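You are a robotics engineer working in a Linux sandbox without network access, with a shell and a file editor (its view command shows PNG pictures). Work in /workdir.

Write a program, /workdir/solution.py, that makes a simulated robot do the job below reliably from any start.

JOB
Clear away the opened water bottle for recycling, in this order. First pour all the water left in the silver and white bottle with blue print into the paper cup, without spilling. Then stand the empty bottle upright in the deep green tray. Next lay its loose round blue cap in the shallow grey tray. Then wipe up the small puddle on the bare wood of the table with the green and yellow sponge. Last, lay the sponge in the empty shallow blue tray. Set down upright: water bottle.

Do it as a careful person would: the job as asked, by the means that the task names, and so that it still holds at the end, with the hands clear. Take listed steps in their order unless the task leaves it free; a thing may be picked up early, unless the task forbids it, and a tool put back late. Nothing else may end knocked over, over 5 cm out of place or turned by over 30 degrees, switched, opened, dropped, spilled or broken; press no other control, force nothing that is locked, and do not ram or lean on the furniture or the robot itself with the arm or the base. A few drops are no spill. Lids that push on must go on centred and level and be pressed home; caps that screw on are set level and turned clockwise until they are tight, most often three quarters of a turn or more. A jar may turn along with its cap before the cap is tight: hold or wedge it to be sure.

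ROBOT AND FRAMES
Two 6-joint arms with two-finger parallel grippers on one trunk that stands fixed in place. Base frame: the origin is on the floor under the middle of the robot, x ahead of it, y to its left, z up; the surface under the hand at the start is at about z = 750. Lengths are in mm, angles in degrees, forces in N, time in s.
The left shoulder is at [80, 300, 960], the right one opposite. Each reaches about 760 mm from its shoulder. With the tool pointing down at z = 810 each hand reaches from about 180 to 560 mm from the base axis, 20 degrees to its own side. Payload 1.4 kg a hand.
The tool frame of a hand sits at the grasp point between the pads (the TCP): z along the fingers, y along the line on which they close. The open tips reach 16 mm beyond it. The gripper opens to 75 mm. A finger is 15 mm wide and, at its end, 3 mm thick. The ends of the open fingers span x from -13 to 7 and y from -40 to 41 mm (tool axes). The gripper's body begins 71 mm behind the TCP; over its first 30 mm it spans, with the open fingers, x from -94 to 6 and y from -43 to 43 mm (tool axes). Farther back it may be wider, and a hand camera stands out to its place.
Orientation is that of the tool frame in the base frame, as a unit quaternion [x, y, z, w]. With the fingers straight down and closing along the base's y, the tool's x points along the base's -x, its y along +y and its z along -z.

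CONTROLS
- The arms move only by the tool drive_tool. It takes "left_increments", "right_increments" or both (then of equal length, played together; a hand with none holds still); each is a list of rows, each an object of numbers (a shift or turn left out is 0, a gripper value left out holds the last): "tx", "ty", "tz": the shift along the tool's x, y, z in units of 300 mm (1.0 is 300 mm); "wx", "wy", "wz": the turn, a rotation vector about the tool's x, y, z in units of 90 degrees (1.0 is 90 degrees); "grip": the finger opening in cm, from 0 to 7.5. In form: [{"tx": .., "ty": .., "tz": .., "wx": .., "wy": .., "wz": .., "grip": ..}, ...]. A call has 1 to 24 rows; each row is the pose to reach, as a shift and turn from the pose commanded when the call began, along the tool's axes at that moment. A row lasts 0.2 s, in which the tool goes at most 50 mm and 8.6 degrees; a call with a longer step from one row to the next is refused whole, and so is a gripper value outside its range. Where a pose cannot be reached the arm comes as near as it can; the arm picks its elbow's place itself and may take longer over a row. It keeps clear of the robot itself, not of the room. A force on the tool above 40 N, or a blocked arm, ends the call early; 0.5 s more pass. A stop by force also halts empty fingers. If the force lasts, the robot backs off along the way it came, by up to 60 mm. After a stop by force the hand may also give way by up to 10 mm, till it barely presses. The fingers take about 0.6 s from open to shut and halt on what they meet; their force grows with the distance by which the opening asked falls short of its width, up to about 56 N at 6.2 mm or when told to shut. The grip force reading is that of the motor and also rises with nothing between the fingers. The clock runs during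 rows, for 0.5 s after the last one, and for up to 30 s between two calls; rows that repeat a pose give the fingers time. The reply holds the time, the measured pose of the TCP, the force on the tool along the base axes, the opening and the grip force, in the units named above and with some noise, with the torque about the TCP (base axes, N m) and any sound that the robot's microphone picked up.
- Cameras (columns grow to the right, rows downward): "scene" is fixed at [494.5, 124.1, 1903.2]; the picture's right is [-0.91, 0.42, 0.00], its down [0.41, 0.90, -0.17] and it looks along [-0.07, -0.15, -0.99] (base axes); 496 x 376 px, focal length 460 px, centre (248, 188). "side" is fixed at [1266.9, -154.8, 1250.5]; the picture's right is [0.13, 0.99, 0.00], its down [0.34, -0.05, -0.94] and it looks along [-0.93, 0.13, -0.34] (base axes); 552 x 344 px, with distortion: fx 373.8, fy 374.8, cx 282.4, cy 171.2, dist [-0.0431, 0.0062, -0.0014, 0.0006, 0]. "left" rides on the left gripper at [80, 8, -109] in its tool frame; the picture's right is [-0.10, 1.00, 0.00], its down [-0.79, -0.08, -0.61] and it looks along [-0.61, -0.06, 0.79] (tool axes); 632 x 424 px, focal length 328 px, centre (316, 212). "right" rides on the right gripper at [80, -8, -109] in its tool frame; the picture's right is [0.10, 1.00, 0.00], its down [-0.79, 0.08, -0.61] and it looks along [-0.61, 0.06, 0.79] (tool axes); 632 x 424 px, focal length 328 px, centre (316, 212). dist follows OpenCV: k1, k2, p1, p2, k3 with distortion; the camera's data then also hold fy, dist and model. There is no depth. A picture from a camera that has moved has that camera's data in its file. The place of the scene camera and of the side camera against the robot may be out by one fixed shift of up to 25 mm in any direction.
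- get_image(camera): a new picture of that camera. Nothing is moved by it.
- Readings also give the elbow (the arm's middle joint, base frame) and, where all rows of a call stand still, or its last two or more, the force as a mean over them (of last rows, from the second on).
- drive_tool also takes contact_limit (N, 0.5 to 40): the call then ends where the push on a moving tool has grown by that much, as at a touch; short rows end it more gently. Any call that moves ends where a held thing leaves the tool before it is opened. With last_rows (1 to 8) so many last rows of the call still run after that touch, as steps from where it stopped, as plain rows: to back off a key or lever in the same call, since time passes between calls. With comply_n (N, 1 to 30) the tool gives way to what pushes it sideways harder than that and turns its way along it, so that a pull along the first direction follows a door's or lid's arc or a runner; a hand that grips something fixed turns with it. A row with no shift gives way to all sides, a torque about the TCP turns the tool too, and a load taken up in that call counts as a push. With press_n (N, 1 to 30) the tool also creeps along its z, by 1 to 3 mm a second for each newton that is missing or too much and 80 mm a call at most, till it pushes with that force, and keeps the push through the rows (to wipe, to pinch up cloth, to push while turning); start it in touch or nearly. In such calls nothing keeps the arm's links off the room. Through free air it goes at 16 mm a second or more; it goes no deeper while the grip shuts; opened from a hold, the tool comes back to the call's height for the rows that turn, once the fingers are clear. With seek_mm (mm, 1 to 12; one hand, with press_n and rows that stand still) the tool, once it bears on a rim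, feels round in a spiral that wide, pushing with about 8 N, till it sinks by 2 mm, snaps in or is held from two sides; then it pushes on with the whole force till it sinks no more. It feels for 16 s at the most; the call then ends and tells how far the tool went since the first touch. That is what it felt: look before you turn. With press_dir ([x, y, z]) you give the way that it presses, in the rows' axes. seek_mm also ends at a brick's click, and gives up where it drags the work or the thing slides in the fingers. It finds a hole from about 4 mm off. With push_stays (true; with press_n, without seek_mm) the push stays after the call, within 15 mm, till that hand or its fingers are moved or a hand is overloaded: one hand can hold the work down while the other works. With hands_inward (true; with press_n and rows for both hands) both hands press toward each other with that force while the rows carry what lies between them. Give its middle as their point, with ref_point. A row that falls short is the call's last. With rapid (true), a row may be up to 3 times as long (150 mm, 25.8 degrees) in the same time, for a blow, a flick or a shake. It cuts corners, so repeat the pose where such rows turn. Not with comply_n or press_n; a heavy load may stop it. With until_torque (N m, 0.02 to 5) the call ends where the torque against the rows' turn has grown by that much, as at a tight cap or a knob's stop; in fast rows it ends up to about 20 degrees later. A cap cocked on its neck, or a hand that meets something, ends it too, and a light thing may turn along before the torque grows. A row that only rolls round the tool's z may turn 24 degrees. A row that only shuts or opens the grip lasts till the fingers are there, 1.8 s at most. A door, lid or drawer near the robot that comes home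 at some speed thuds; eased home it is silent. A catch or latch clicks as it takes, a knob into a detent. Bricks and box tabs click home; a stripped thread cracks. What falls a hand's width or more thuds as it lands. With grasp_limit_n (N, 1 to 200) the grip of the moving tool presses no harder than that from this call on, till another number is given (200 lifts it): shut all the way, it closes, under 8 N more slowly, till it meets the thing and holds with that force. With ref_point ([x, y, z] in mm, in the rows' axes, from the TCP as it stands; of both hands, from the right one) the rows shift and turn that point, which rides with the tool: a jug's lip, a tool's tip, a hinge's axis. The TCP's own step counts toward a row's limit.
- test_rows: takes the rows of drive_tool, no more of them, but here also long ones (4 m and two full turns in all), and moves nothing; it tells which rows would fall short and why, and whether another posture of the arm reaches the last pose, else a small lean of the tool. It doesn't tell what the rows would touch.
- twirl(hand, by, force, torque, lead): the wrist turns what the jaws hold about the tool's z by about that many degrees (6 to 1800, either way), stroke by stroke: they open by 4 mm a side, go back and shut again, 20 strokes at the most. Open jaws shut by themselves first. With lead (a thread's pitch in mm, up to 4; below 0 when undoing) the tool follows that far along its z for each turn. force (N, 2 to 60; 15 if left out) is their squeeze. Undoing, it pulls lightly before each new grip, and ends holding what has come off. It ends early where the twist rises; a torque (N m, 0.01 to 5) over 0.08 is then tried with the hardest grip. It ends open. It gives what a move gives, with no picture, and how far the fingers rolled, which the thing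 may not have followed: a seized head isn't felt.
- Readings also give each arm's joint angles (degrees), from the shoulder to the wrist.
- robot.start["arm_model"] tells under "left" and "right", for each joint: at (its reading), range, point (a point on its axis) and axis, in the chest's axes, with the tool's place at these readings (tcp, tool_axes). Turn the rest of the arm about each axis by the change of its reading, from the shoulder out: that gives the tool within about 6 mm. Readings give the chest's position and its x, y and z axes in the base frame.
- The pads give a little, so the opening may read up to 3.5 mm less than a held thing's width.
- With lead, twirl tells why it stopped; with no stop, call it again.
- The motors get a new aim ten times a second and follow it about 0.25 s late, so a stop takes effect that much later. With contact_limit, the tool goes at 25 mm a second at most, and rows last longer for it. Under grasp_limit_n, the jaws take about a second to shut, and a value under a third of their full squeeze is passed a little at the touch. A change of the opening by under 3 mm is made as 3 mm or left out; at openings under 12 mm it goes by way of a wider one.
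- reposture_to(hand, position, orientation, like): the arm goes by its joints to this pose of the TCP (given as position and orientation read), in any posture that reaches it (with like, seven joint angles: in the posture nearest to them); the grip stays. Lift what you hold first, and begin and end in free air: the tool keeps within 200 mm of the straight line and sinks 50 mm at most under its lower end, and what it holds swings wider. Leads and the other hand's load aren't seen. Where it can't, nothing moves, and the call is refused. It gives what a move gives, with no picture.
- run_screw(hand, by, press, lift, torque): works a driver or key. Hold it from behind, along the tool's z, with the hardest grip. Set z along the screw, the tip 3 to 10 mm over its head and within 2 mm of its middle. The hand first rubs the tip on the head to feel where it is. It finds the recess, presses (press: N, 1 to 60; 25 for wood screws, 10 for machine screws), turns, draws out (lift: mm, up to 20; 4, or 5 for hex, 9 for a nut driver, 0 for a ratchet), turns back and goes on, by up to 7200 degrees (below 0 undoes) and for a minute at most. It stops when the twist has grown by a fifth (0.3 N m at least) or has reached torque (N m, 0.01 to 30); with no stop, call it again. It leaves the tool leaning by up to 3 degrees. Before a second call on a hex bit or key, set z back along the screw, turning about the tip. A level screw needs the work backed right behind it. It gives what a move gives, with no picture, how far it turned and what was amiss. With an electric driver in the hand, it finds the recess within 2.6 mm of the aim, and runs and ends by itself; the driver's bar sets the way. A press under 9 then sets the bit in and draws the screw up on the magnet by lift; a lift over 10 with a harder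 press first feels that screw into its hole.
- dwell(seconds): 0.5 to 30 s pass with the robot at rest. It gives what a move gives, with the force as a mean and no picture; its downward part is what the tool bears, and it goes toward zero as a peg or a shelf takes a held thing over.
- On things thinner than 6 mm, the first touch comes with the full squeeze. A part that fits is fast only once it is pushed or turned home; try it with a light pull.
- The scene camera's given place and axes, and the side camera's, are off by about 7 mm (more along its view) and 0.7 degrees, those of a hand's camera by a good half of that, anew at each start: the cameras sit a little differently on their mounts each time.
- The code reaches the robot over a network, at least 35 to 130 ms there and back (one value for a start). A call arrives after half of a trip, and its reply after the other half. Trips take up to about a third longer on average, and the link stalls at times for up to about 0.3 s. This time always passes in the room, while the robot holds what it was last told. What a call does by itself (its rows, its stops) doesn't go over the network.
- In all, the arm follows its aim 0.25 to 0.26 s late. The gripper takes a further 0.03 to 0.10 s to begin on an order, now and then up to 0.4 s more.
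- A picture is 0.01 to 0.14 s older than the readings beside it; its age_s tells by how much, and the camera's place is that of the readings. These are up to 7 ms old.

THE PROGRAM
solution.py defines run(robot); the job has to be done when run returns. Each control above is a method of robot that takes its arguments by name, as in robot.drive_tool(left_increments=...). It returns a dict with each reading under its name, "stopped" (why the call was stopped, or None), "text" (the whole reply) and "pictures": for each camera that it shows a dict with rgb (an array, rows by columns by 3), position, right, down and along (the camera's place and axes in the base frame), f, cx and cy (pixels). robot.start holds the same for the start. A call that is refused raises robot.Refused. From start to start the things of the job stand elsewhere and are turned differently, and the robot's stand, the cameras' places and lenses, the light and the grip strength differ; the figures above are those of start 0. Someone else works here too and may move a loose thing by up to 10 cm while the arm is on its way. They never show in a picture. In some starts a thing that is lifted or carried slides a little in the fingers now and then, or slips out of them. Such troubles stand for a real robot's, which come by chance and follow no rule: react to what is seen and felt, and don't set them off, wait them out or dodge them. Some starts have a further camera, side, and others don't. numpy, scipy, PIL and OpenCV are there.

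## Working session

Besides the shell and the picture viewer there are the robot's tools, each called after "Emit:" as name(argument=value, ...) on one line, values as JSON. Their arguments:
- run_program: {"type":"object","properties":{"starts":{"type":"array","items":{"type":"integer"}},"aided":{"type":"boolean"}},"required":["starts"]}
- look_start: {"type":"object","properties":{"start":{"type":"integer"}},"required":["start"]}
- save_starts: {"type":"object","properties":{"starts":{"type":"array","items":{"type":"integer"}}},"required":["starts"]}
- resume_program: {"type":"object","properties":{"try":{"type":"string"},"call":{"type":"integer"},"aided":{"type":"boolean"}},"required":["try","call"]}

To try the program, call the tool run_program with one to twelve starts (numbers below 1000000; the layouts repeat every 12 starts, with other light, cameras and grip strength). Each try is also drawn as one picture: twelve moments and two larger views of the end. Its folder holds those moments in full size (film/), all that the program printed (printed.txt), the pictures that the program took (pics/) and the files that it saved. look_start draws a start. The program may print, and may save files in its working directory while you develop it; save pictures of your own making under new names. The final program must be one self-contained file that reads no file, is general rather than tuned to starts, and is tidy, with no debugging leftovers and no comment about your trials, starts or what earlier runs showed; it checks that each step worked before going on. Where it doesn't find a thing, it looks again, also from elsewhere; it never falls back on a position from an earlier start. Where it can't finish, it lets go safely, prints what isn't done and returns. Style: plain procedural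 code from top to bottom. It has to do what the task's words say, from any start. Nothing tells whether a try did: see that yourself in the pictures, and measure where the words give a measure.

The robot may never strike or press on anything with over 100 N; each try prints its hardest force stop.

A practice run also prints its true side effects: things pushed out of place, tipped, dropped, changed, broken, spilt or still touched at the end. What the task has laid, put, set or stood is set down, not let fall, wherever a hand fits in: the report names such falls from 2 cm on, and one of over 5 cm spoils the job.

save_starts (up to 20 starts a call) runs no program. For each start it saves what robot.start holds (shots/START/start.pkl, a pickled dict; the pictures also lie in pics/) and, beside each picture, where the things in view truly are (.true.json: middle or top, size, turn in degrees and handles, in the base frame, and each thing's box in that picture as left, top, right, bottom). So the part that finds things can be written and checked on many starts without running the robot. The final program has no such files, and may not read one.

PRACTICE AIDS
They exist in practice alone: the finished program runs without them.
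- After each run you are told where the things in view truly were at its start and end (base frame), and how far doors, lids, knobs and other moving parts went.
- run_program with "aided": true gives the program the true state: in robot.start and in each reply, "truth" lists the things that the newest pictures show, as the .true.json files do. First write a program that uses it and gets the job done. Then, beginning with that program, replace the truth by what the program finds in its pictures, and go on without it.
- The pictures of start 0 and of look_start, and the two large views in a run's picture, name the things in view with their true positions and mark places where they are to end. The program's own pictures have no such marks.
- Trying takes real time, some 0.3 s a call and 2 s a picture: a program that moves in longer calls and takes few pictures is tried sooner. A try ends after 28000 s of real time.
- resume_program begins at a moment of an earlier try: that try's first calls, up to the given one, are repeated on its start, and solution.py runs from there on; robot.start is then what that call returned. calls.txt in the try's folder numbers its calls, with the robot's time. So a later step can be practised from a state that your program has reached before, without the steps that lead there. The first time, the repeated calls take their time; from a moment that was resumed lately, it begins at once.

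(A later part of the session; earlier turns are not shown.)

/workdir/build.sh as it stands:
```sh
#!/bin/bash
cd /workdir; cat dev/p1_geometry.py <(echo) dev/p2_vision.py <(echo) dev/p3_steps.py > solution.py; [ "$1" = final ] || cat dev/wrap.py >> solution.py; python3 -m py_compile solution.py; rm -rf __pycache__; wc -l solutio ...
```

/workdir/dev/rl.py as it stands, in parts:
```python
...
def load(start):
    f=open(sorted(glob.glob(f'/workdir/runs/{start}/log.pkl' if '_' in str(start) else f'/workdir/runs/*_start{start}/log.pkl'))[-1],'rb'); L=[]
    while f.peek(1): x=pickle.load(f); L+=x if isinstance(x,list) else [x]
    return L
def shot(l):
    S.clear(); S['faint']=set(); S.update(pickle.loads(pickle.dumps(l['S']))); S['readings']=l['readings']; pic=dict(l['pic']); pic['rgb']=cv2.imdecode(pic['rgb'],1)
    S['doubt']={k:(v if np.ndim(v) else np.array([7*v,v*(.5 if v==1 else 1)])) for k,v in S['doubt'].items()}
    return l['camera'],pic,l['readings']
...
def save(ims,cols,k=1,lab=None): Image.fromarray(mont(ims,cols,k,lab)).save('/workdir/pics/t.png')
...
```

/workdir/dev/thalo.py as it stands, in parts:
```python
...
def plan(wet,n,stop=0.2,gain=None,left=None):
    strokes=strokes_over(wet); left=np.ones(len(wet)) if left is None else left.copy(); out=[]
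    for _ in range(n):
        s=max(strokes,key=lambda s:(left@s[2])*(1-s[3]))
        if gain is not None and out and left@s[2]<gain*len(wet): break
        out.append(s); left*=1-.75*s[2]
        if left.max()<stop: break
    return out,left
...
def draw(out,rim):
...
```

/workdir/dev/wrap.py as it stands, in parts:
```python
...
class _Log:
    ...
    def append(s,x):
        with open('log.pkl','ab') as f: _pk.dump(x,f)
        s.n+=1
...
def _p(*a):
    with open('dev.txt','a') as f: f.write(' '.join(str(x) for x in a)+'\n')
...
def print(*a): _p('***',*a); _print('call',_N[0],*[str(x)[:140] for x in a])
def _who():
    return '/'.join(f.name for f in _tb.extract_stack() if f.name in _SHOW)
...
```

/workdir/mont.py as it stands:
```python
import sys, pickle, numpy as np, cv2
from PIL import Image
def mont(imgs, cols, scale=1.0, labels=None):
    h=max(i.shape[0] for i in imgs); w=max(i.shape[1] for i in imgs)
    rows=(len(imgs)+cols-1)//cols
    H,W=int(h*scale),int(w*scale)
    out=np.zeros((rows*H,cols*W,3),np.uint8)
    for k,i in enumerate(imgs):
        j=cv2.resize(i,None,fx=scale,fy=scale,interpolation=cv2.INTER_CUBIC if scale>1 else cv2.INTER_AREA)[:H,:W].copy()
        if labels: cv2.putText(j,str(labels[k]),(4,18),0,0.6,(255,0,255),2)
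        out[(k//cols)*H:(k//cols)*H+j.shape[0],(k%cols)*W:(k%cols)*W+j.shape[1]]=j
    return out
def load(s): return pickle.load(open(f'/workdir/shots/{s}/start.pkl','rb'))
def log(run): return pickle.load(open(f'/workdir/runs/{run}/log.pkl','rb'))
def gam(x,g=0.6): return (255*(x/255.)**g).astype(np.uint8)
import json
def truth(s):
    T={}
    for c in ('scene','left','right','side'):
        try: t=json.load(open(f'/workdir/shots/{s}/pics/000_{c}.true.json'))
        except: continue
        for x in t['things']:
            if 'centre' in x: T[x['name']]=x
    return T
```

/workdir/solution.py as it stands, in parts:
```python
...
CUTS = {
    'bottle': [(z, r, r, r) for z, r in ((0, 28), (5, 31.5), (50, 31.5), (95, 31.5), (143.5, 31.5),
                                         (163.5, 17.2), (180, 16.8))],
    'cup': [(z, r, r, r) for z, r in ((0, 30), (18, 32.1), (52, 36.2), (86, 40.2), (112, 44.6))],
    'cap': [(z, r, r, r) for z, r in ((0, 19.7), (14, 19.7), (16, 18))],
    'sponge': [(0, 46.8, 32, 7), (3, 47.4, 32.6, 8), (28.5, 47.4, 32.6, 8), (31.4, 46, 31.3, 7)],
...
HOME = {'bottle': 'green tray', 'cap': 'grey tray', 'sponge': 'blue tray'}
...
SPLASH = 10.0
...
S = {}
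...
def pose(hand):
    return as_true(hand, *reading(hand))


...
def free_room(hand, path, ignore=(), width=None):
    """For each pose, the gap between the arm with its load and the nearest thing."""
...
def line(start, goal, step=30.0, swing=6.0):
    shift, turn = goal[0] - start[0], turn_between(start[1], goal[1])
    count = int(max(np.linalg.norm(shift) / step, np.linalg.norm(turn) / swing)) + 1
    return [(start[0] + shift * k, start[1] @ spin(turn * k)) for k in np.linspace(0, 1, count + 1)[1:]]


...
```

View /workdir/pics/t2.png

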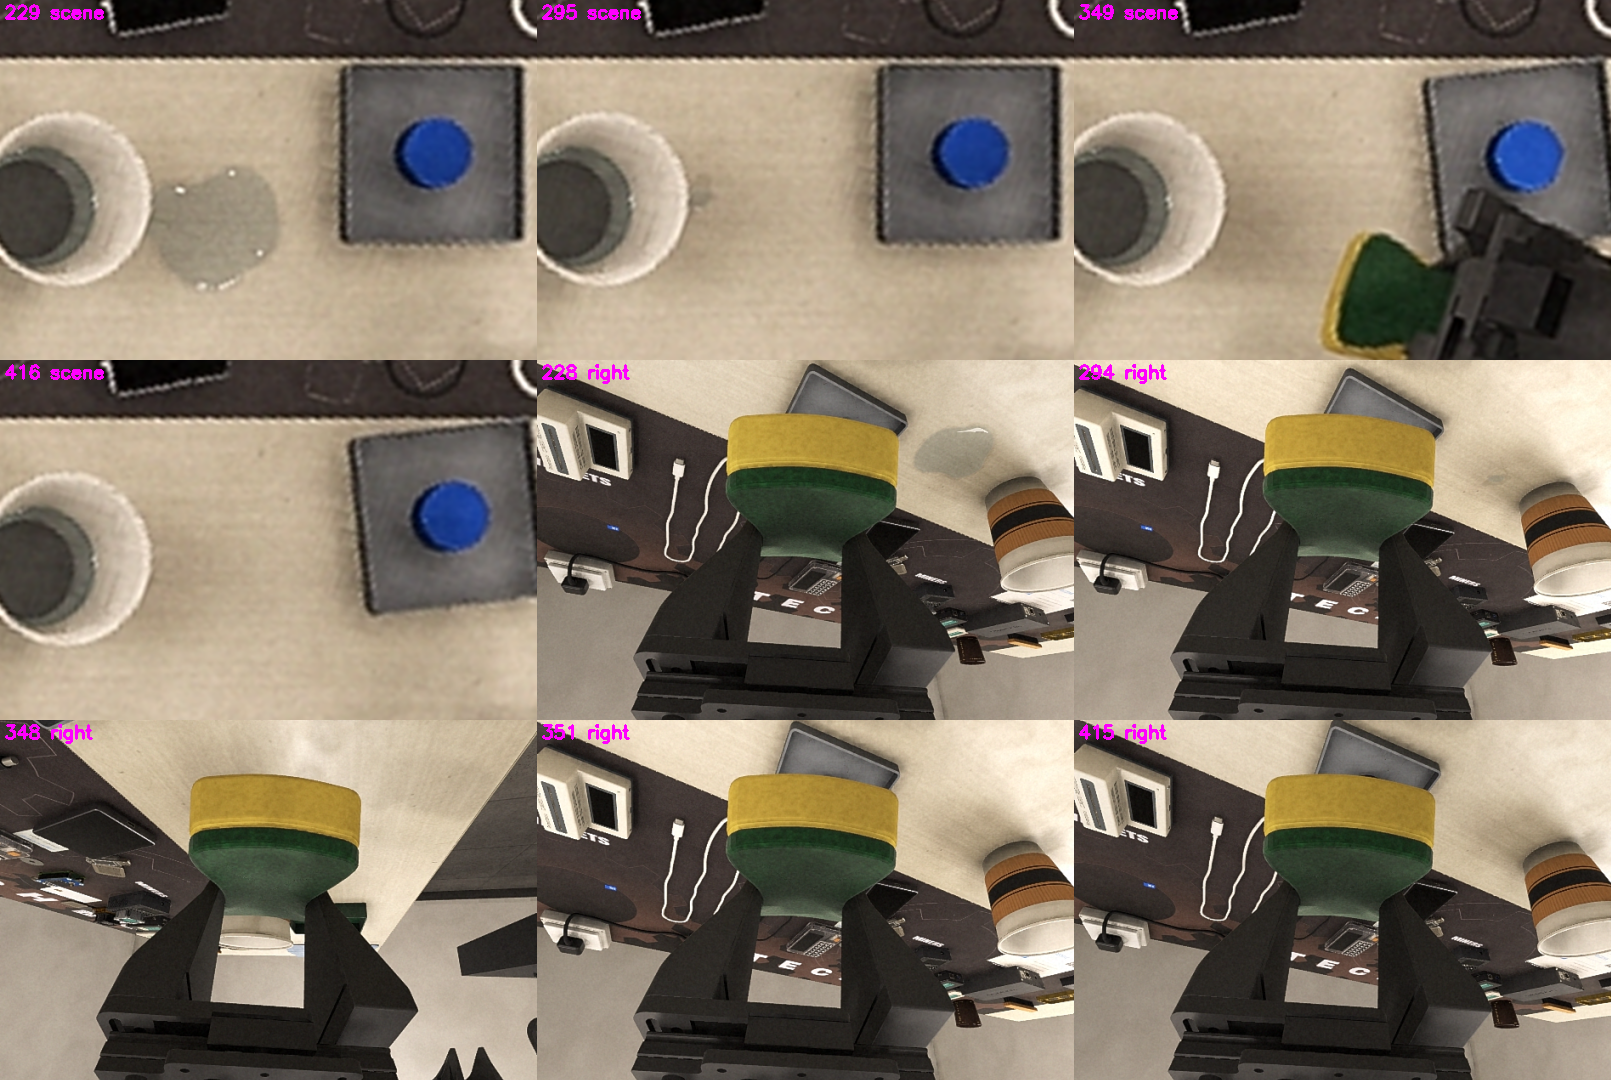

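```bash
cd /workdir; cat > dev/tz4.py <<'EOF'
from rl import *
d='runs/027_start905/'
ims=[];lab=[]
for n in ('299','305','306','330'):
    ims.append(np.array(Image.open(d+'pics/'+n+'_right.png').convert('RGB'))); lab.append(n+' right')
f=np.array(Image.open(d+'film.png').convert('RGB'))
ims.append(cv2.resize(f[600:,:640],(632,424))); ims.append(cv2.resize(f[600:,640:],(632,424))); lab+=['end','end']
save(ims,3,.85,lab)
EOF
./py dev/tz4.py; cp pics/t.png pics/t2.png; sed -n 1016,1204p solution.py; sed -n 393,408p solution.py
```

```text
def aim(name, local):
    return chain(frame_of(name, S['places'][name]), local)


def home_in(hand, name, local, within):
    """Move, look and correct, till the tool has a pose that is given in a thing's own frame."""
    for _ in range(4):
        creep(hand, aim(name, local), within)
        if not stays(name, hand, hand):
            S['faint'].add((hand, name))
            raise RuntimeError(f'the {name} is no longer in sight')
        if near(pose(hand), aim(name, local), within):
            return


def is_home(name, margin=9.0):
    return beyond_rim(HOME[name], carry(frame_at(S['places'][name]), shell(CUTS[name][:1]))).max() < margin


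# ---------------------------------------------------------------- picking and placing

def yaws_for(hand, name, place):
    """Ways to face a thing, as turns in the frame of its place, each with its cost."""
    ahead = bearing(hand, place) - place[2]
    turns = (0, 180) if name == 'sponge' else ahead + np.arange(-70, 71, 10)
    return [(yaw, abs((yaw - ahead + 180) % 360 - 180) / 10) for yaw in turns]


def pinch(name, yaw, pitch, beyond):
    """The tool's pose, in a thing's own frame, for taking it."""
    return backed((UP * GRASP[name][0], facing(yaw, pitch)), beyond)


def close_on(hand, name, yaw):
    """Shut the fingers on a thing, check what they hold and note how it sits in them."""
    width = 2 * CUTS[name][1][2]
    if name == 'sponge':
        grip(hand, SPONGE_SQUEEZE)
    else:
        grip(hand, 0, 200 if name == 'bottle' else 20)
        if not width - 7 < opening(hand) < width + 3:
            grip(hand, OPEN)
            raise RuntimeError(f'the fingers did not close on the {name}')
    (origin, own), (position, axes) = aim(name, (np.zeros(3), spin(UP * yaw))), pose(hand)
    centred = position - axes[:, 1] * (axes[:, 1] @ (position - origin - UP * GRASP[name][0]))
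    S['held'][hand], S['hold'][hand] = name, ((centred - origin) @ own, own.T @ axes)
    S['taken'][hand] = origin, own
    if name in SLIP:
        note_load(hand)


def good_hold(hand):
    """Whether the load is seen to sit in the fingers much as it was taken."""
    name = S['held'][hand]
    if name in SLIP and not follow_load(hand) and not follow_load(hand):
        return False
    return name != 'bottle' or S['hold'][hand][0][2] < GRASP[name][0] + 18 and opening(hand) > 55


def check_load(hand):
    if not good_hold(hand):
        raise RuntimeError(f"the {S['held'][hand]} has shifted too far in the fingers")


def fetch(hand, name):
    """Pick a thing up, unless the hand has a good hold of it already."""
    if S['held'][hand] == name and good_hold(hand):
        return
    put_aside(hand)
    find(hand, name)
    place = S['places'][name]
    ways = [(yaw, pinch(name, yaw, *way), cost + 10 * k)
            for k, way in enumerate(GRASP[name][1]) for yaw, cost in yaws_for(hand, name, place)]
    ignore = (name,) if name == 'bottle' else (name, 'table', tray_under(name, place))
    yaw, local = choose(hand, [((yaw, local), cost, [aim(name, backed(local, back)) for back in (0, 40, 85)])
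                               for yaw, local, cost in ways], ignore, 'take the ' + name, OPEN)
    travel(hand, aim(name, backed(local, 100 if name == 'bottle' else 70)))
    stays(name, hand, hand)
    for back in (70, 42) if name == 'bottle' else (38,):
        home_in(hand, name, backed(local, back), 3)
    if name == 'bottle':
        creep(hand, aim(name, local), 3)
        stays(name, hand)
    creep(hand, aim(name, local))
    close_on(hand, name, yaw)
    slide(hand, raised(pose(hand), 60), 8)
    check_load(hand)


def seated(hand, yaw, ahead=0.0, height=0.0, dip=0.0):
    """The tool's pose, in a tray's own frame, that has the load standing in its middle, or near that."""
    load = chain((UP * TRAY_FLOOR, spin(UP * yaw)), (np.array([ahead, 0, height]), spin([0, dip, 0])))
    return chain(load, S['hold'][hand])


def facing_for(hand, tray):
    """The turn in a tray with which the load is best set down."""
    name = S['held'][hand]
    seats = [(yaw, cost, aim(tray, seated(hand, yaw))) for yaw, cost in yaws_for(hand, name, S['places'][tray])]
    options = [(yaw, cost + cramped, [goal, raised(goal, way), backed(goal, way + 10)])
               for yaw, cost, goal in seats for way, cramped in ((60, 0), (15, 40))]
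    return choose(hand, options, () if name == 'bottle' else (tray, 'table'), 'get at the ' + tray, OPEN)


def bear_down(hand, goal, depth):
    """Lower the load towards a pose in short steps till it bears on what is under it, then ease off.

    The joints' friction can hold the arm for some steps, so a halt well above the pose has to last longer.
    """
    heights = [np.inf] * 7
    while True:
        height = pose(hand)[0][2] - goal[0][2]
        patience = 3 if height < 10 else 7
        if height < -depth or heights[-patience] - height < 4:
            break
        heights.append(height)
        slide(hand, raised(goal, height - 5))
    for _ in range(patience - 2):
        slide(hand, raised(goal, height + 5))


def release(hand):
    """Open the fingers and draw them clear; if they jam between a tray's walls, open them higher up."""
    name, here = S['held'][hand], pose(hand)
    width = 58 if name == 'cap' else OPEN
    let_go(hand, width)
    for rise in (5, 10, 15):
        if opening(hand) < width - 2:
            grip(hand, opening(hand) - 6)
            creep(hand, raised(here, rise))
            grip(hand, width)
    creep(hand, backed(here, 30) if name == 'bottle' else raised(here, 24), 6)
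    slide(hand, backed(here, 90 if name == 'bottle' else 70), 8)
    grip(hand, OPEN)


def put_aside(hand):
    """Set the load, if there is one, down by feel where it was taken, or on free table near there."""
    if not S['held'][hand]:
        return
    offset, turn = S['hold'][hand]
    lowest = min(pose(hand)[0][2] - TABLE, CUTS[S['held'][hand]][-1][0] + 10)
    S['hold'][hand] = np.r_[offset[:2], max(lowest, offset[2])], turn
    taken = S['taken'][hand]
    sites = [np.array([x, taken[0][1] + y]) for x in range(390, 560, 40) for y in range(-160, 161, 40)]
    dry = [site for site in sites if S['puddle'] is None or apart(site, S['puddle'].mean(axis=0)) > 90]
    frames = [(taken, 0)] + [(frame_at((*site, bearing(hand, site))), 40 + apart(site, taken[0]) / 20)
                             for site in dry]
    seats = [(chain(frame, S['hold'][hand]), cost) for frame, cost in frames]
    goal = choose(hand, [(goal, cost, [raised(goal, 5), backed(goal, 70)]) for goal, cost in seats],
                  ('table',), 'put the load down')
    if apart(pose(hand)[0], goal[0]) > 25:
        travel(hand, raised(goal, 20))
    bear_down(hand, raised(goal, offset[2] - S['hold'][hand][0][2]), 40)
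    release(hand)


def seen_home(camera, name):
    return name in look(camera, name, HOME[name]) and is_home(name)


def check_in(hand, name):
    if not seen_home(hand, name) and not seen_home('scene', name):
        find(hand, name)
        if not is_home(name):
            raise RuntimeError(f'the {name} is not in the {HOME[name]}')


def lay_in(name):
    """Lay a low thing in its tray with the right hand."""
    tray = HOME[name]
    fetch('right', name)
    find('right', tray)
    yaw = facing_for('right', tray)
    travel('right', aim(tray, backed(seated('right', yaw), 65)))
    check_load('right')
    stays(tray, 'right')
    home_in('right', tray, backed(seated('right', yaw), 45), 3 if name == 'sponge' else 6)
    check_load('right')
    for k, way in enumerate(TOE_FIRST if name == 'sponge' else ((0, 15, 0), (0, 2.5, 0))):
        creep('right', aim(tray, seated('right', yaw, *way)), 1.5 if name == 'sponge' and k == 0 else 5, 6)
    release('right')
    check_in('right', name)


# ---------------------------------------------------------------- the steps



def let_go(hand, width=OPEN):
    name, S['held'][hand] = S['held'][hand], None
    if name:
        (position, axes), (offset, turn) = pose(hand), S['hold'][hand]
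        own = axes @ turn.T
        yaw = np.degrees(np.arctan2(own[1, 0], own[0, 0])) if symmetry(name) else 0.0
        S['places'][name] = np.r_[(position - own @ offset)[:2], yaw]
    grip(hand, width)


def check_hold(hand):
    name = S['held'][hand]
    if name and (opening(hand) < 0.4 * CUTS[name][1][2] or S['readings'][hand + '_finger_force'] < 1.5):
        let_go(hand)
```

View /workdir/pics/t2.png

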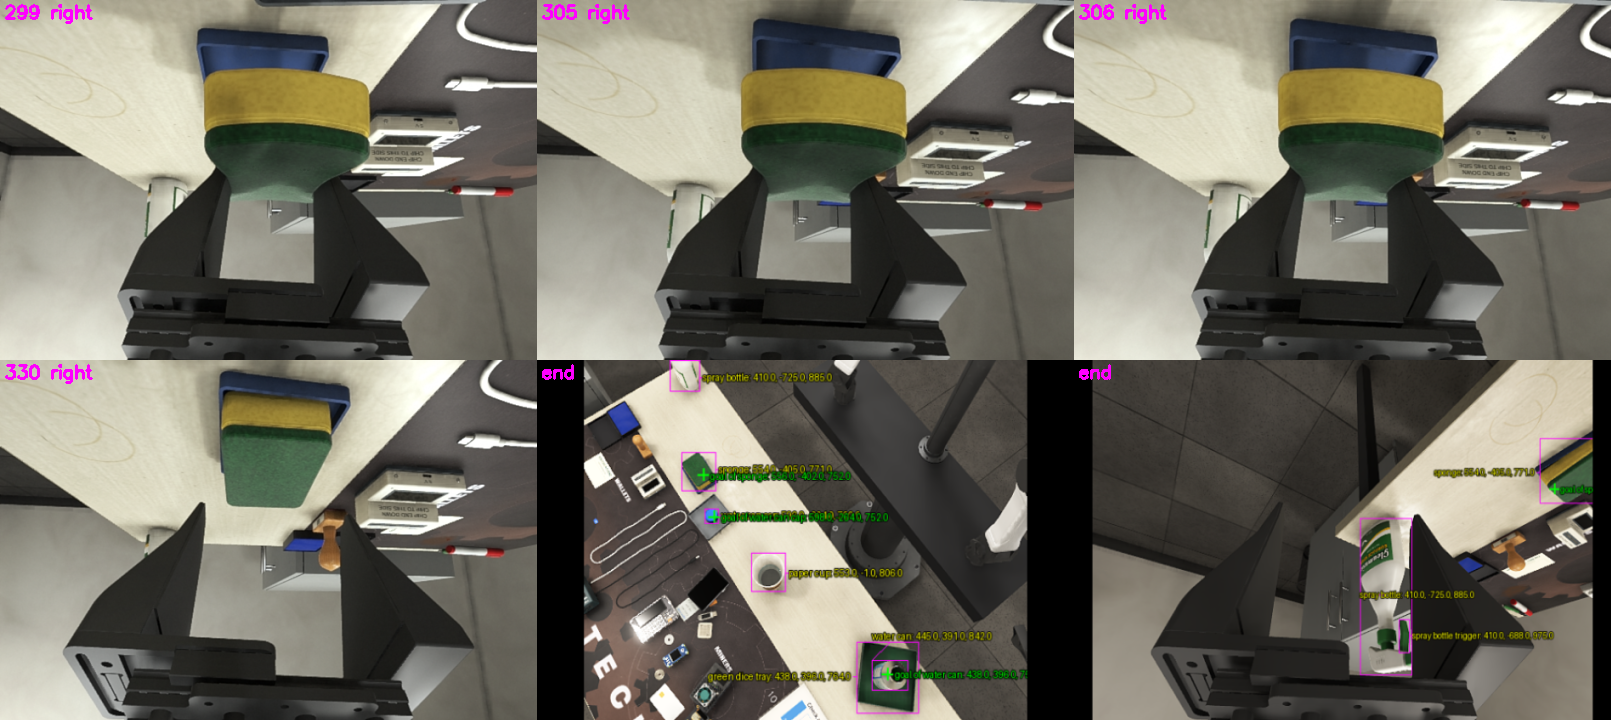

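```bash
cd /workdir; sed -n 239,264p solution.py; cat dev/wrap.py | head -70; cat > dev/thalo4.py <<'EOF'
import sys
args=sys.argv[1:]; sys.argv=sys.argv[:1]
exec(open('/workdir/dev/thalo.py').read().split("ims=[];lab=[]")[0])
ims=[];lab=[]
for st in args:
    L=load(st); ii=[i for i,l in enumerate(L) if 'see_water' in l['who']]
    shot(L[ii[0]]); rim=S['puddle']; c=rim.mean(axis=0)
    print(st,'looks',len(ii),'centre',c,{k:np.round(v) for k,v in S['places'].items() if k in('cup','grey tray')})
    a=np.linspace(0,6.28,30); p=np.array([rim[:,0].max()-20,rim[:,1].min()+68])+np.c_[7*np.cos(a),5*np.sin(a)]
    away=p-p.mean(0); wet=np.vstack([p[::2],p+SPLASH*away/np.linalg.norm(away,axis=1,keepdims=True)])
    out,left=plan(wet,6)
    for s in out:
        path=line(s[0],s[1],8); others=[n for n in CUTS if n!='grey tray']
        print('  len %.0f'%np.linalg.norm(s[0][0]-s[1][0]),'cost %.2f'%s[3],'wiped %.2f'%s[2].mean(),'tray',np.round(free_room('right',path,('table',*others))),'cup %.0f'%free_room('right',path,('table',*HOME.values())).min())
    ims.append(draw(out,np.vstack([rim,wet]))); lab.append(st)
save(ims,3,1.5,lab)
EOF
./py dev/thalo4.py 018_start506 020_start608 020_start609
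```

```text
def rod(radius, *corners):
    points = np.vstack([np.linspace(a, b, 5) for a, b in zip(corners, corners[1:])])
    return np.c_[points, np.full(len(points), radius)]


def hand_parts(hand, width=None):
    """The gripper as clusters of balls (x, y, z, r) in tool axes: with its load, or empty at a width."""
    h = (opening(hand) if width is None else width) / 2
    w = max(h + 17, 35)
    parts = [rod(1.5, (6, s * (h + 27), -64), (6, s * (h + 7), -14), (4, s * (h + 1), 15),
                 (-5, s * (h + 1), 16), (-33, s * (h + 1), -18), (-92, s * (h + 1), -64))
             for s in (1, -1)]
    parts.append(rod(11, (-4, w, -73), (-84, w, -73), (-84, -w, -73), (-4, -w, -73), (-4, w, -73)))
    parts.append(rod(36, (-44, 0, -115), WRIST))
    parts.append(rod(17, (82, 8 * SIDE[hand], -113), (20, 0, -135)))
    if S['held'][hand] and width is None:
        position, axes = S['hold'][hand]
        points = (shell(CUTS[S['held'][hand]]) - position) @ axes
        parts.append(np.c_[points, np.ones(len(points))])
    return parts


def arm_parts(hand, goal):
    bones = posture(hand, joints(hand, goal))[1]

# ---- development logging
import pickle as _pk, time as _tm, traceback as _tb
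class _Log:
    n=0
    def append(s,x):
        with open('log.pkl','ab') as f: _pk.dump(x,f)
        s.n+=1
    def __len__(s): return s.n
_RESUME=None; _SEAT=False
_LOG=_Log(); _T={}; _N=[0]; _OUT=[]; _EXTRA=False
np.set_printoptions(linewidth=220,suppress=True,precision=1)
def _p(*a):
    with open('dev.txt','a') as f: f.write(' '.join(str(x) for x in a)+'\n')
_print=print
def print(*a): _p('***',*a); _print('call',_N[0],*[str(x)[:140] for x in a])
def _who():
    return '/'.join(f.name for f in _tb.extract_stack() if f.name in _SHOW)
_SHOW='bear_down release confirm check_water clear_hands prepare pour stand_bottle lay_cap wipe lay_sponge fetch find search home_in set_down check_in wipe_over see_water creep travel withdraw park stays check_load put_aside'.split()
class _Robot:
    def __init__(s,r): s.r=r; s.start=r.start; s.Refused=r.Refused
    def __getattr__(s,k):
        def f(**a):
            _N[0]+=1; r=getattr(s.r,k)(**a)
            if r.get('truth'): _T.update({t['name']:{**t,'n':_N[0]} for t in r['truth'] if 'centre' in t})
            if k=='drive_tool':
                h='left' if 'left_increments' in a else 'right'
                x=[l for l in r['text'].split('\n') if any(w in l for w in ('sound','hear','slid','slip'))]
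                if r['stopped'] or x: _p('   !',_N[0],h,(r['stopped'] or '')[:170],*x)
            return r
        return f
_snap,_study,_drive,_grip,_run,_wet=snap,study,drive,grip,run,wet_points
def snap(camera,tag=''):
    s=_snap(camera); pic=dict(s[1]); pic['rgb']=cv2.imencode('.png',pic['rgb'])[1]
    _LOG.append({'n':_N[0],'who':_who()+tag,'camera':camera,'pic':pic,'readings':{k:v for k,v in S['readings'].items() if k not in('pictures','text','truth')},'truth':dict(_T),
      'S':_pk.loads(_pk.dumps({k:v for k,v in S.items() if k not in('robot','readings')}))})
    return s
def study(view,wanted=(),everywhere=False):
    old=dict(S['places']); c=view['camera']; sh=S['shift'].get(c,0)*1
    f=_study(view,wanted,everywhere)
    mv=[f'MOVED {n}{(S["places"][n]-old[n])}' for n in old if n in S['places'] and apart(old[n],S['places'][n])>12]
    _p('  look',len(_LOG)-1,_who(),c,'+'.join(wanted) if len(wanted)<4 else 'all','->',','.join(n[:5] for n in f),'MISS' if set(wanted)-set(f) else '',*(('d',S['shift'][c]-sh,'tilt',S['tilt'][c]) if c!='scene' else ()),*mv)
    return f
def wet_points(view,centre):
    r=_wet(view,centre); _p('  wet',view['camera'],len(r[0]),round(float(r[2][np.linalg.norm(r[1]-centre,axis=2)<45].mean()),2),*((r[0].mean(axis=0),np.ptp(r[0],axis=0)) if len(r[0]) else ())); return r
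def drive(hand,path,*o):
    try: _drive(hand,path,*o)
    finally:
        p,R=pose(hand); r=S['readings']; _p(' go',_N[0],_who(),hand,len(path),'t',r['time_s'],'at',p,'err',p-path[-1][0],round(np.linalg.norm(turn_between(R,path[-1][1])),1),'F',r[hand+'_wrist_force'],'w',opening(hand),r[hand+'_finger_force'])
        if _EXTRA and S['held'][hand] and len(path)>4 and 'wipe_over' in _who():
            snap(hand,'+x'); _p('  xpic',len(_LOG)-1)
        if _SEAT and _who().startswith(('lay_sponge/creep','lay_sponge/release')): snap(hand,'+x'); _p('   T',*[(n[:6],_T[n]['centre']) for n in ('sponge','blue card tray') if n in _T])
        if _EXTRA and _who()=='pour' and len(path)>4: snap('right','+x')
def grip(hand,width,force=200):
    _grip(hand,width,force); _p(' grip',_N[0],hand,width,'->',opening(hand),S['readings'][hand+'_finger_force'])
_tint=cup_tint
def cup_tint():
    r=_tint(); _p('  tint',r); return r
_follow=follow_load; _res=resemblance; _A=[0]
def resemblance(v,level,p,t,sl):
    r=_res(v,level,p,t,sl); _A[0]=max(_A[0],r.max()) if level==2 else 0; return r
def follow_load(hand):
    r=_follow(hand); H0=S['marks'][hand][2]; H=S['hold'][hand]; _p('  load',len(_LOG)-1,_who(),S['held'][hand],r,round(float(_A[0]),2),H[0]-H0[0],turn_between(H0[1],H[1])); return r
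def run(robot):
    try:
        if _RESUME:
            import base64; S.update({'faint':set(),'marks':{},'taken':{},**_pk.loads(base64.b64decode(_RESUME[0])),'robot':_Robot(robot),'readings':robot.start}); exec(_RESUME[1],globals())
        else: _run(_Robot(robot))
    except Exception: _p(_tb.format_exc()); _print(_tb.format_exc()[-600:])
    finally:
018_start506 looks 4 centre [ 476.2 -141.8] {'cup': array([488., -21.,   0.]), 'grey tray': array([ 518., -261.,    0.])}
  len 72 cost 0.38 wiped 0.77 tray [20. 18. 19. 21. 25. 29. 27. 27. 28. 28.] cup 26
  len 72 cost 0.38 wiped 0.77 tray [20. 18. 19. 21. 25. 29. 27. 27. 28. 28.] cup 26
  len 80 cost 0.43 wiped 0.75 tray [18. 14. 12. 13. 17. 23. 22. 21. 22. 23.] cup 25
  len 64 cost 0.29 wiped 0.61 tray [24. 25. 27. 30. 34. 33. 33. 33. 33.] cup 28
  len 80 cost 0.43 wiped 0.75 tray [18. 14. 12. 13. 17. 23. 22. 21. 22. 23.] cup 25
  len 64 cost 0.29 wiped 0.61 tray [24. 25. 27. 30. 34. 33. 33. 33. 33.] cup 28
020_start608 looks 6 centre [547.8 -59. ] {'cup': array([547.,  68.,   0.]), 'grey tray': array([ 547., -181.,   11.])}
  len 80 cost 0.21 wiped 0.90 tray [28. 26. 24. 22. 20. 18. 15. 14. 15. 19. 24.] cup 27
  len 80 cost 0.21 wiped 0.90 tray [28. 26. 24. 22. 20. 18. 15. 14. 15. 19. 24.] cup 27
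  len 80 cost 0.21 wiped 0.90 tray [28. 26. 24. 22. 20. 18. 15. 14. 15. 19. 24.] cup 27
  len 80 cost 0.21 wiped 0.90 tray [28. 26. 24. 22. 20. 18. 15. 14. 15. 19. 24.] cup 27
020_start609 looks 4 centre [ 518.9 -122.7] {'cup': array([510.,  -1.,   0.]), 'grey tray': array([ 557., -276.,   -4.])}
  len 40 cost 0.26 wiped 0.85 tray [43. 35. 28. 20. 12.] cup 37
  len 72 cost 0.27 wiped 0.86 tray [43. 38. 34. 30. 27. 25. 25. 26. 28. 32.] cup 30
  len 40 cost 0.26 wiped 0.85 tray [43. 35. 28. 20. 12.] cup 37
```

View /workdir/pics/t.png

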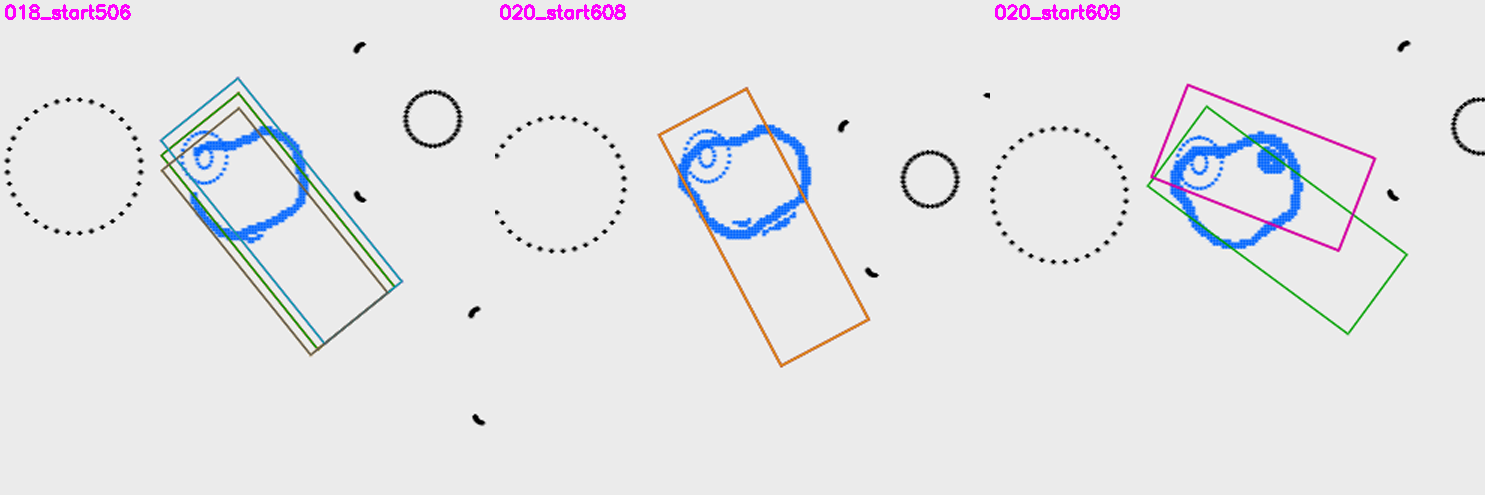

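```bash
cd /workdir; cp solution.py keep_final_v2.py; for d in runs/025_* runs/026_* runs/027_*; do n=${d: -3}; echo -n "$n(L$((10#$n % 12))):$(wc -l < $d/calls.txt) "; done; echo; grep -h "wipe_over" runs/018_start506/dev.txt | grep -v creep | head -40 | cut -c1-200; grep "wet" runs/018_start506/dev.txt runs/020_start608/dev.txt | cut -c1-150
```

```text
700(L4):288 701(L5):290 702(L6):286 703(L7):271 704(L8):298 705(L9):301 706(L10):312 707(L11):272 708(L0):304 709(L1):281 710(L2):278 711(L3):275 800(L8):301 801(L9):279 802(L10):274 803(L11):278 804(L0):319 805(L1):273 806(L2):277 807(L3):303 808(L4):289 809(L5):275 810(L6):285 811(L7):268 900(L0):284 901(L1):300 902(L2):418 903(L3):293 904(L4):296 905(L5):301 906(L6):301 907(L7):347 908(L8):353 909(L9):300 910(L10):295 911(L11):291 
 go 193 wipe/wipe_over/travel right 13 t 260.9 at [ 492.9 -143.3  820.4] err [2.5 0.6 4.5] 0.8 F [1.5, 1.5, 1.9] w 44.6 5.7
 go 199 wipe/wipe_over right 5 t 266.5 at [ 492.4 -142.9  779.1] err [1.9 0.9 8.2] 0.8 F [-2.1, -0.5, 5.0] w 44.8 6.8
 go 200 wipe/wipe_over right 15 t 270.1 at [ 425.5 -168.7  779.7] err [15.   6.3  0.7] 3.1 F [5.3, 2.5, -0.7] w 44.8 6.4
 go 201 wipe/wipe_over right 7 t 272.0 at [ 406.4 -176.6  817. ] err [-19.   -7.8 -17.8] 5.1 F [-0.2, -0.5, -2.5] w 44.6 5.7
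 go 202 wipe/wipe_over/travel right 4 t 273.4 at [ 464.1 -128.   824.3] err [ 3.3 -0.7  8.4] 1.6 F [-5.8, -3.0, 0.2] w 44.6 5.4
 go 208 wipe/wipe_over right 5 t 279.3 at [ 463.3 -126.   778.4] err [2.5 1.2 7.5] 0.7 F [-1.8, -1.0, 5.7] w 44.8 6.3
 go 209 wipe/wipe_over right 13 t 282.5 at [ 420.  -160.4  779.5] err [14.6  8.4  1.1] 3.3 F [5.0, 3.8, 1.0] w 44.8 6.6
 go 210 wipe/wipe_over right 7 t 284.5 at [ 401.4 -168.5  815.2] err [-18.6  -8.1 -19.3] 5.3 F [-0.7, -0.2, -3.0] w 44.6 5.6
 go 211 wipe/wipe_over/travel right 7 t 286.6 at [ 489.7 -155.1  826.7] err [ 3.6 -1.9 10.7] 1.5 F [-3.0, -2.0, 1.2] w 44.6 5.4
 go 218 wipe/wipe_over right 5 t 292.9 at [ 489.  -151.8  779.7] err [2.9 1.4 8.8] 0.6 F [-0.9, -0.4, 4.8] w 44.8 6.0
 go 219 wipe/wipe_over right 15 t 296.5 at [ 418.2 -155.3  780.1] err [16.6  6.4  0.5] 3.8 F [4.7, 1.7, 1.2] w 44.8 5.6
 go 220 wipe/wipe_over right 7 t 298.5 at [ 398.6 -162.5  815.3] err [-19.6  -7.2 -19.9] 5.2 F [-0.2, -0.8, -2.8] w 44.6 5.6
 go 221 wipe/wipe_over/travel right 4 t 299.9 at [ 468.6 -123.3  826.8] err [ 1.8  4.1 10.9] 1.6 F [-6.6, -1.8, 0.5] w 44.6 5.8
 go 228 wipe/wipe_over right 5 t 306.4 at [ 469.8 -126.5  779. ] err [3.  0.8 8.1] 0.6 F [-3.8, -1.3, 6.0] w 44.8 6.4
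 go 229 wipe/wipe_over right 12 t 309.4 at [ 419.1 -146.6  780.2] err [16.3  6.2  1.2] 3.4 F [3.8, 1.9, 0.7] w 44.8 6.2
 go 230 wipe/wipe_over right 7 t 311.4 at [ 401.5 -155.   816.1] err [-17.6  -8.4 -19.1] 4.9 F [-1.1, -1.6, -5.0] w 44.6 5.8
runs/018_start506/dev.txt:  wet scene 290 0.96 [ 476.2 -141.8] [76. 76.]
runs/018_start506/dev.txt:  wet scene 290 0.96 [ 476.2 -141.8] [76. 76.]
runs/018_start506/dev.txt:  wet right 328 0.88 [ 471.9 -130. ] [76. 88.]
runs/018_start506/dev.txt:  wet scene 330 0.99 [ 474.6 -141.2] [76. 80.]
runs/018_start506/dev.txt:  wet right 0 0.88
runs/018_start506/dev.txt:  wet scene 0 0.99
runs/020_start608/dev.txt:  wet scene 370 1.0 [547.8 -59. ] [74. 86.]
runs/020_start608/dev.txt:  wet scene 370 1.0 [547.8 -59. ] [74. 86.]
runs/020_start608/dev.txt:  wet right 538 0.99 [548.5 -56.8] [78. 92.]
runs/020_start608/dev.txt:  wet scene 353 1.0 [549.6 -58. ] [74. 86.]
runs/020_start608/dev.txt:  wet right 15 0.97 [550.2 -24.6] [ 4. 16.]
runs/020_start608/dev.txt:  wet scene 15 1.0 [ 561.4 -101.8] [8. 6.]
runs/020_start608/dev.txt:  wet right 0 0.96
runs/020_start608/dev.txt:  wet scene 0 1.0
```

```bash
cd /workdir; ./build.sh; sed -i "s/_OUT=\[\]; _EXTRA=False/_OUT=[]; _EXTRA=False/" solution.py; cat >> solution.py <<'EOF'
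_wo=wipe_over; _tr=travel; _sl=slide
def slide(hand,goal,step=12.0):
    _sl(hand,goal,step)
    if _who()=='wipe/wipe_over':
        others=[n for n in CUTS if n!='grey tray']
        _p('    traygap',np.round(free_room('right',[pose('right'),goal],('table',*others))),'heading',round(float(np.degrees(np.arctan2(*pose('right')[1][1::-1,2])))))
        if step==8:
            r=S['robot'].get_image(camera='scene'); _p('    truth',_T.get('grey plate tray',{}).get('centre'),'model',S['places']['grey tray'])
EOF
python3 -m py_compile solution.py; rm -rf __pycache__; tail -n 22 solution.py | cut -c1-200
```

```text
1524 solution.py
_follow=follow_load; _res=resemblance; _A=[0]
def resemblance(v,level,p,t,sl):
    r=_res(v,level,p,t,sl); _A[0]=max(_A[0],r.max()) if level==2 else 0; return r
def follow_load(hand):
    r=_follow(hand); H0=S['marks'][hand][2]; H=S['hold'][hand]; _p('  load',len(_LOG)-1,_who(),S['held'][hand],r,round(float(_A[0]),2),H[0]-H0[0],turn_between(H0[1],H[1])); return r
def run(robot):
    try:
        if _RESUME:
            import base64; S.update({'faint':set(),'marks':{},'taken':{},**_pk.loads(base64.b64decode(_RESUME[0])),'robot':_Robot(robot),'readings':robot.start}); exec(_RESUME[1],globals())
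        else: _run(_Robot(robot))
    except Exception: _p(_tb.format_exc()); _print(_tb.format_exc()[-600:])
    finally:
        try: snap('scene')
        except Exception: pass
_wo=wipe_over; _tr=travel; _sl=slide
def slide(hand,goal,step=12.0):
    _sl(hand,goal,step)
    if _who()=='wipe/wipe_over':
        others=[n for n in CUTS if n!='grey tray']
        _p('    traygap',np.round(free_room('right',[pose('right'),goal],('table',*others))),'heading',round(float(np.degrees(np.arctan2(*pose('right')[1][1::-1,2])))))
        if step==8:
            r=S['robot'].get_image(camera='scene'); _p('    truth',_T.get('grey plate tray',{}).get('centre'),'model',S['places']['grey tray'])
```

Emit:
run_program(starts=[902,905,907], aided=true)

```text
start 902: the program ran to its end; ended at 563 s after 417 calls; force stops 0; side effects: none; picture: runs/028_start902/film.png
truly, at the start (base frame, mm): water can middle [547.0, 147.0, 840.0], turned 50.0 degrees; paper cup middle [507.0, -10.0, 806.0], turned 90.0 degrees; green dice tray top [447.0, 283.0, 752.0], turned 178.0 degrees; water can cap middle [360.0, -50.0, 758.0], turned -90.0 degrees; grey plate tray top [540.0, -250.0, 752.0], turned 0.0 degrees; sponge middle [374.0, -151.0, 766.0]; blue card tray top [379.0, -327.0, 752.0], turned -88.0 degrees; blue card tray middle [379.0, -327.0, 755.0], turned -178.0 degrees; green dice tray middle [447.0, 283.0, 764.0], turned 88.0 degrees; grey plate tray middle [540.0, -250.0, 756.0], turned -90.0 degrees; laminated guide board middle [657.0, 380.0, 752.0], turned 180.0 degrees; white charging plug middle [661.0, -385.0, 754.0], turned 90.0 degrees; round power plug middle [660.0, -185.0, 755.0], turned 90.0 degrees; chip card reader middle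 [650.0, -466.0, 771.0], turned -180.0 degrees; touchscreen wallet side button middle [631.0, -57.0, 757.0], slid to -0.0 (shut 0.0, open 0.0); rubber stamp middle [610.0, -580.0, 790.0], turned -90.0 degrees
truly, at the end (base frame, mm): water can middle [454.0, 280.0, 842.0], turned 75.0 degrees; paper cup middle [507.0, -10.0, 806.0], turned 91.0 degrees; green dice tray top [447.0, 283.0, 752.0], turned 178.0 degrees; water can cap middle [543.0, -248.0, 760.0], turned -93.0 degrees; grey plate tray top [540.0, -250.0, 752.0], turned 0.0 degrees; sponge middle [380.0, -330.0, 768.0]; blue card tray top [379.0, -331.0, 752.0], turned -88.0 degrees; spray bottle trigger middle [360.0, -688.0, 975.0], turned to -0.0 degrees (shut 0.0, open 20.0); spray bottle middle [360.0, -725.0, 885.0], turned -90.0 degrees; blue card tray middle [379.0, -331.0, 755.0], turned -178.0 degrees; green dice tray middle [447.0, 283.0, 764.0], turned 88.0 degrees
truly, parts that move: touchscreen wallet side button slides from 0 (shut) to 0 (open) mm: -0 at the start, -0 to -0 on the way, -0 at the end; spray bottle trigger turns from 0 (shut) to 20 (open) degrees: -0 at the start, -0 to -0 on the way, -0 at the end; cased miner fan turns from 0 (shut) to 360 (open) degrees: 0 at the start, 0 to 0 on the way, 0 at the end
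call 304 wipe: no clear way for the right hand
call 416 All done.

start 905: the program ran to its end; ended at 409 s after 307 calls; force stops 0; side effects: none; picture: runs/028_start905/film.png
truly, at the start (base frame, mm): water can middle [421.0, 177.0, 840.0], turned -29.0 degrees; paper cup middle [553.0, -1.0, 806.0], turned 1.0 degrees; green dice tray top [438.0, 396.0, 752.0], turned 45.0 degrees; water can cap middle [410.0, -50.0, 758.0], turned -90.0 degrees; grey plate tray top [600.0, -264.0, 752.0], turned 96.0 degrees; sponge middle [454.0, -245.0, 766.0]; blue card tray top [557.0, -401.0, 752.0], turned 88.0 degrees; green dice tray middle [438.0, 396.0, 764.0], turned -45.0 degrees; blue card tray middle [557.0, -401.0, 755.0], turned -2.0 degrees; grey plate tray middle [600.0, -264.0, 756.0], turned 6.0 degrees; laminated guide board middle [707.0, 380.0, 752.0], turned 180.0 degrees; white charging plug middle [711.0, -385.0, 754.0], turned 90.0 degrees; round power plug middle [710.0, -185.0, 755.0], turned 90.0 degrees; chip card reader middle [700.0, -466.0, 771.0], turned -180.0 degrees; spray bottle trigger middle [410.0, -688.0, 975.0], turned to -0.0 degrees (shut 0.0, open 20.0); rubber stamp middle [660.0, -580.0, 790.0], turned -90.0 degrees
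truly, at the end (base frame, mm): water can middle [445.0, 389.0, 842.0], turned 57.0 degrees; paper cup middle [553.0, -1.0, 806.0], turned 1.0 degrees; green dice tray top [438.0, 396.0, 752.0], turned 45.0 degrees; water can cap middle [599.0, -263.0, 760.0], turned -94.0 degrees; grey plate tray top [600.0, -264.0, 752.0], turned 96.0 degrees; sponge middle [557.0, -406.0, 768.0]; blue card tray top [556.0, -406.0, 752.0], turned 88.0 degrees; spray bottle trigger middle [410.0, -688.0, 975.0], turned to -0.0 degrees (shut 0.0, open 20.0); green dice tray middle [438.0, 396.0, 764.0], turned -45.0 degrees; spray bottle middle [410.0, -725.0, 885.0], turned -90.0 degrees
truly, parts that move: spray bottle trigger turns from 0 (shut) to 20 (open) degrees: -0 at the start, -0 to -0 on the way, -0 at the end; cased miner fan turns from 0 (shut) to 360 (open) degrees: 0 at the start, 0 to 0 on the way, 0 at the end
call 306 All done.

start 907: the program ran to its end; ended at 364 s after 293 calls; force stops 0; side effects: none; picture: runs/028_start907/film.png
truly, at the start (base frame, mm): water can middle [420.0, 127.0, 840.0], turned 170.0 degrees; paper cup middle [450.0, 21.0, 806.0], turned 162.0 degrees; green dice tray top [411.0, 397.0, 752.0], turned 131.0 degrees; water can cap middle [360.0, -50.0, 758.0], turned -90.0 degrees; grey plate tray top [540.0, -250.0, 752.0], turned 0.0 degrees; sponge middle [340.0, -156.0, 766.0]; blue card tray top [495.0, -380.0, 752.0], turned -178.0 degrees; green dice tray middle [411.0, 397.0, 764.0], turned 41.0 degrees; blue card tray middle [495.0, -380.0, 755.0], turned 92.0 degrees; grey plate tray middle [540.0, -250.0, 756.0], turned -90.0 degrees; laminated guide board middle [657.0, 380.0,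 752.0], turned 180.0 degrees; white charging plug middle [661.0, -385.0, 754.0], turned 90.0 degrees; round power plug middle [660.0, -185.0, 755.0], turned 90.0 degrees; chip card reader middle [650.0, -466.0, 771.0], turned -180.0 degrees; touchscreen wallet side button middle [631.0, -57.0, 757.0], slid to -0.0 (shut 0.0, open 0.0); black touchscreen wallet middle [666.0, -87.0, 756.0], turned -169.0 degrees
truly, at the end (base frame, mm): water can middle [399.0, 372.0, 842.0], turned -94.0 degrees; paper cup middle [450.0, 21.0, 806.0], turned 162.0 degrees; green dice tray top [411.0, 397.0, 752.0], turned 131.0 degrees; water can cap middle [542.0, -251.0, 760.0], turned -125.0 degrees; grey plate tray top [540.0, -250.0, 752.0], turned 0.0 degrees; sponge middle [498.0, -379.0, 768.0]; blue card tray top [500.0, -380.0, 752.0], turned -179.0 degrees; spray bottle trigger middle [360.0, -688.0, 975.0], turned to -0.0 degrees (shut 0.0, open 20.0); spray bottle middle [360.0, -725.0, 885.0], turned -90.0 degrees; green dice tray middle [411.0, 397.0, 764.0], turned 41.0 degrees; blue card tray middle [500.0, -380.0, 755.0], turned 91.0 degrees
truly, parts that move: touchscreen wallet side button slides from 0 (shut) to 0 (open) mm: -0 at the start, -0 to -0 on the way, -0 at the end; spray bottle trigger turns from 0 (shut) to 20 (open) degrees: -0 at the start, -0 to -0 on the way, -0 at the end; cased miner fan turns from 0 (shut) to 360 (open) degrees: 0 at the start, 0 to 0 on the way, 0 at the end
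call 292 All done.
```

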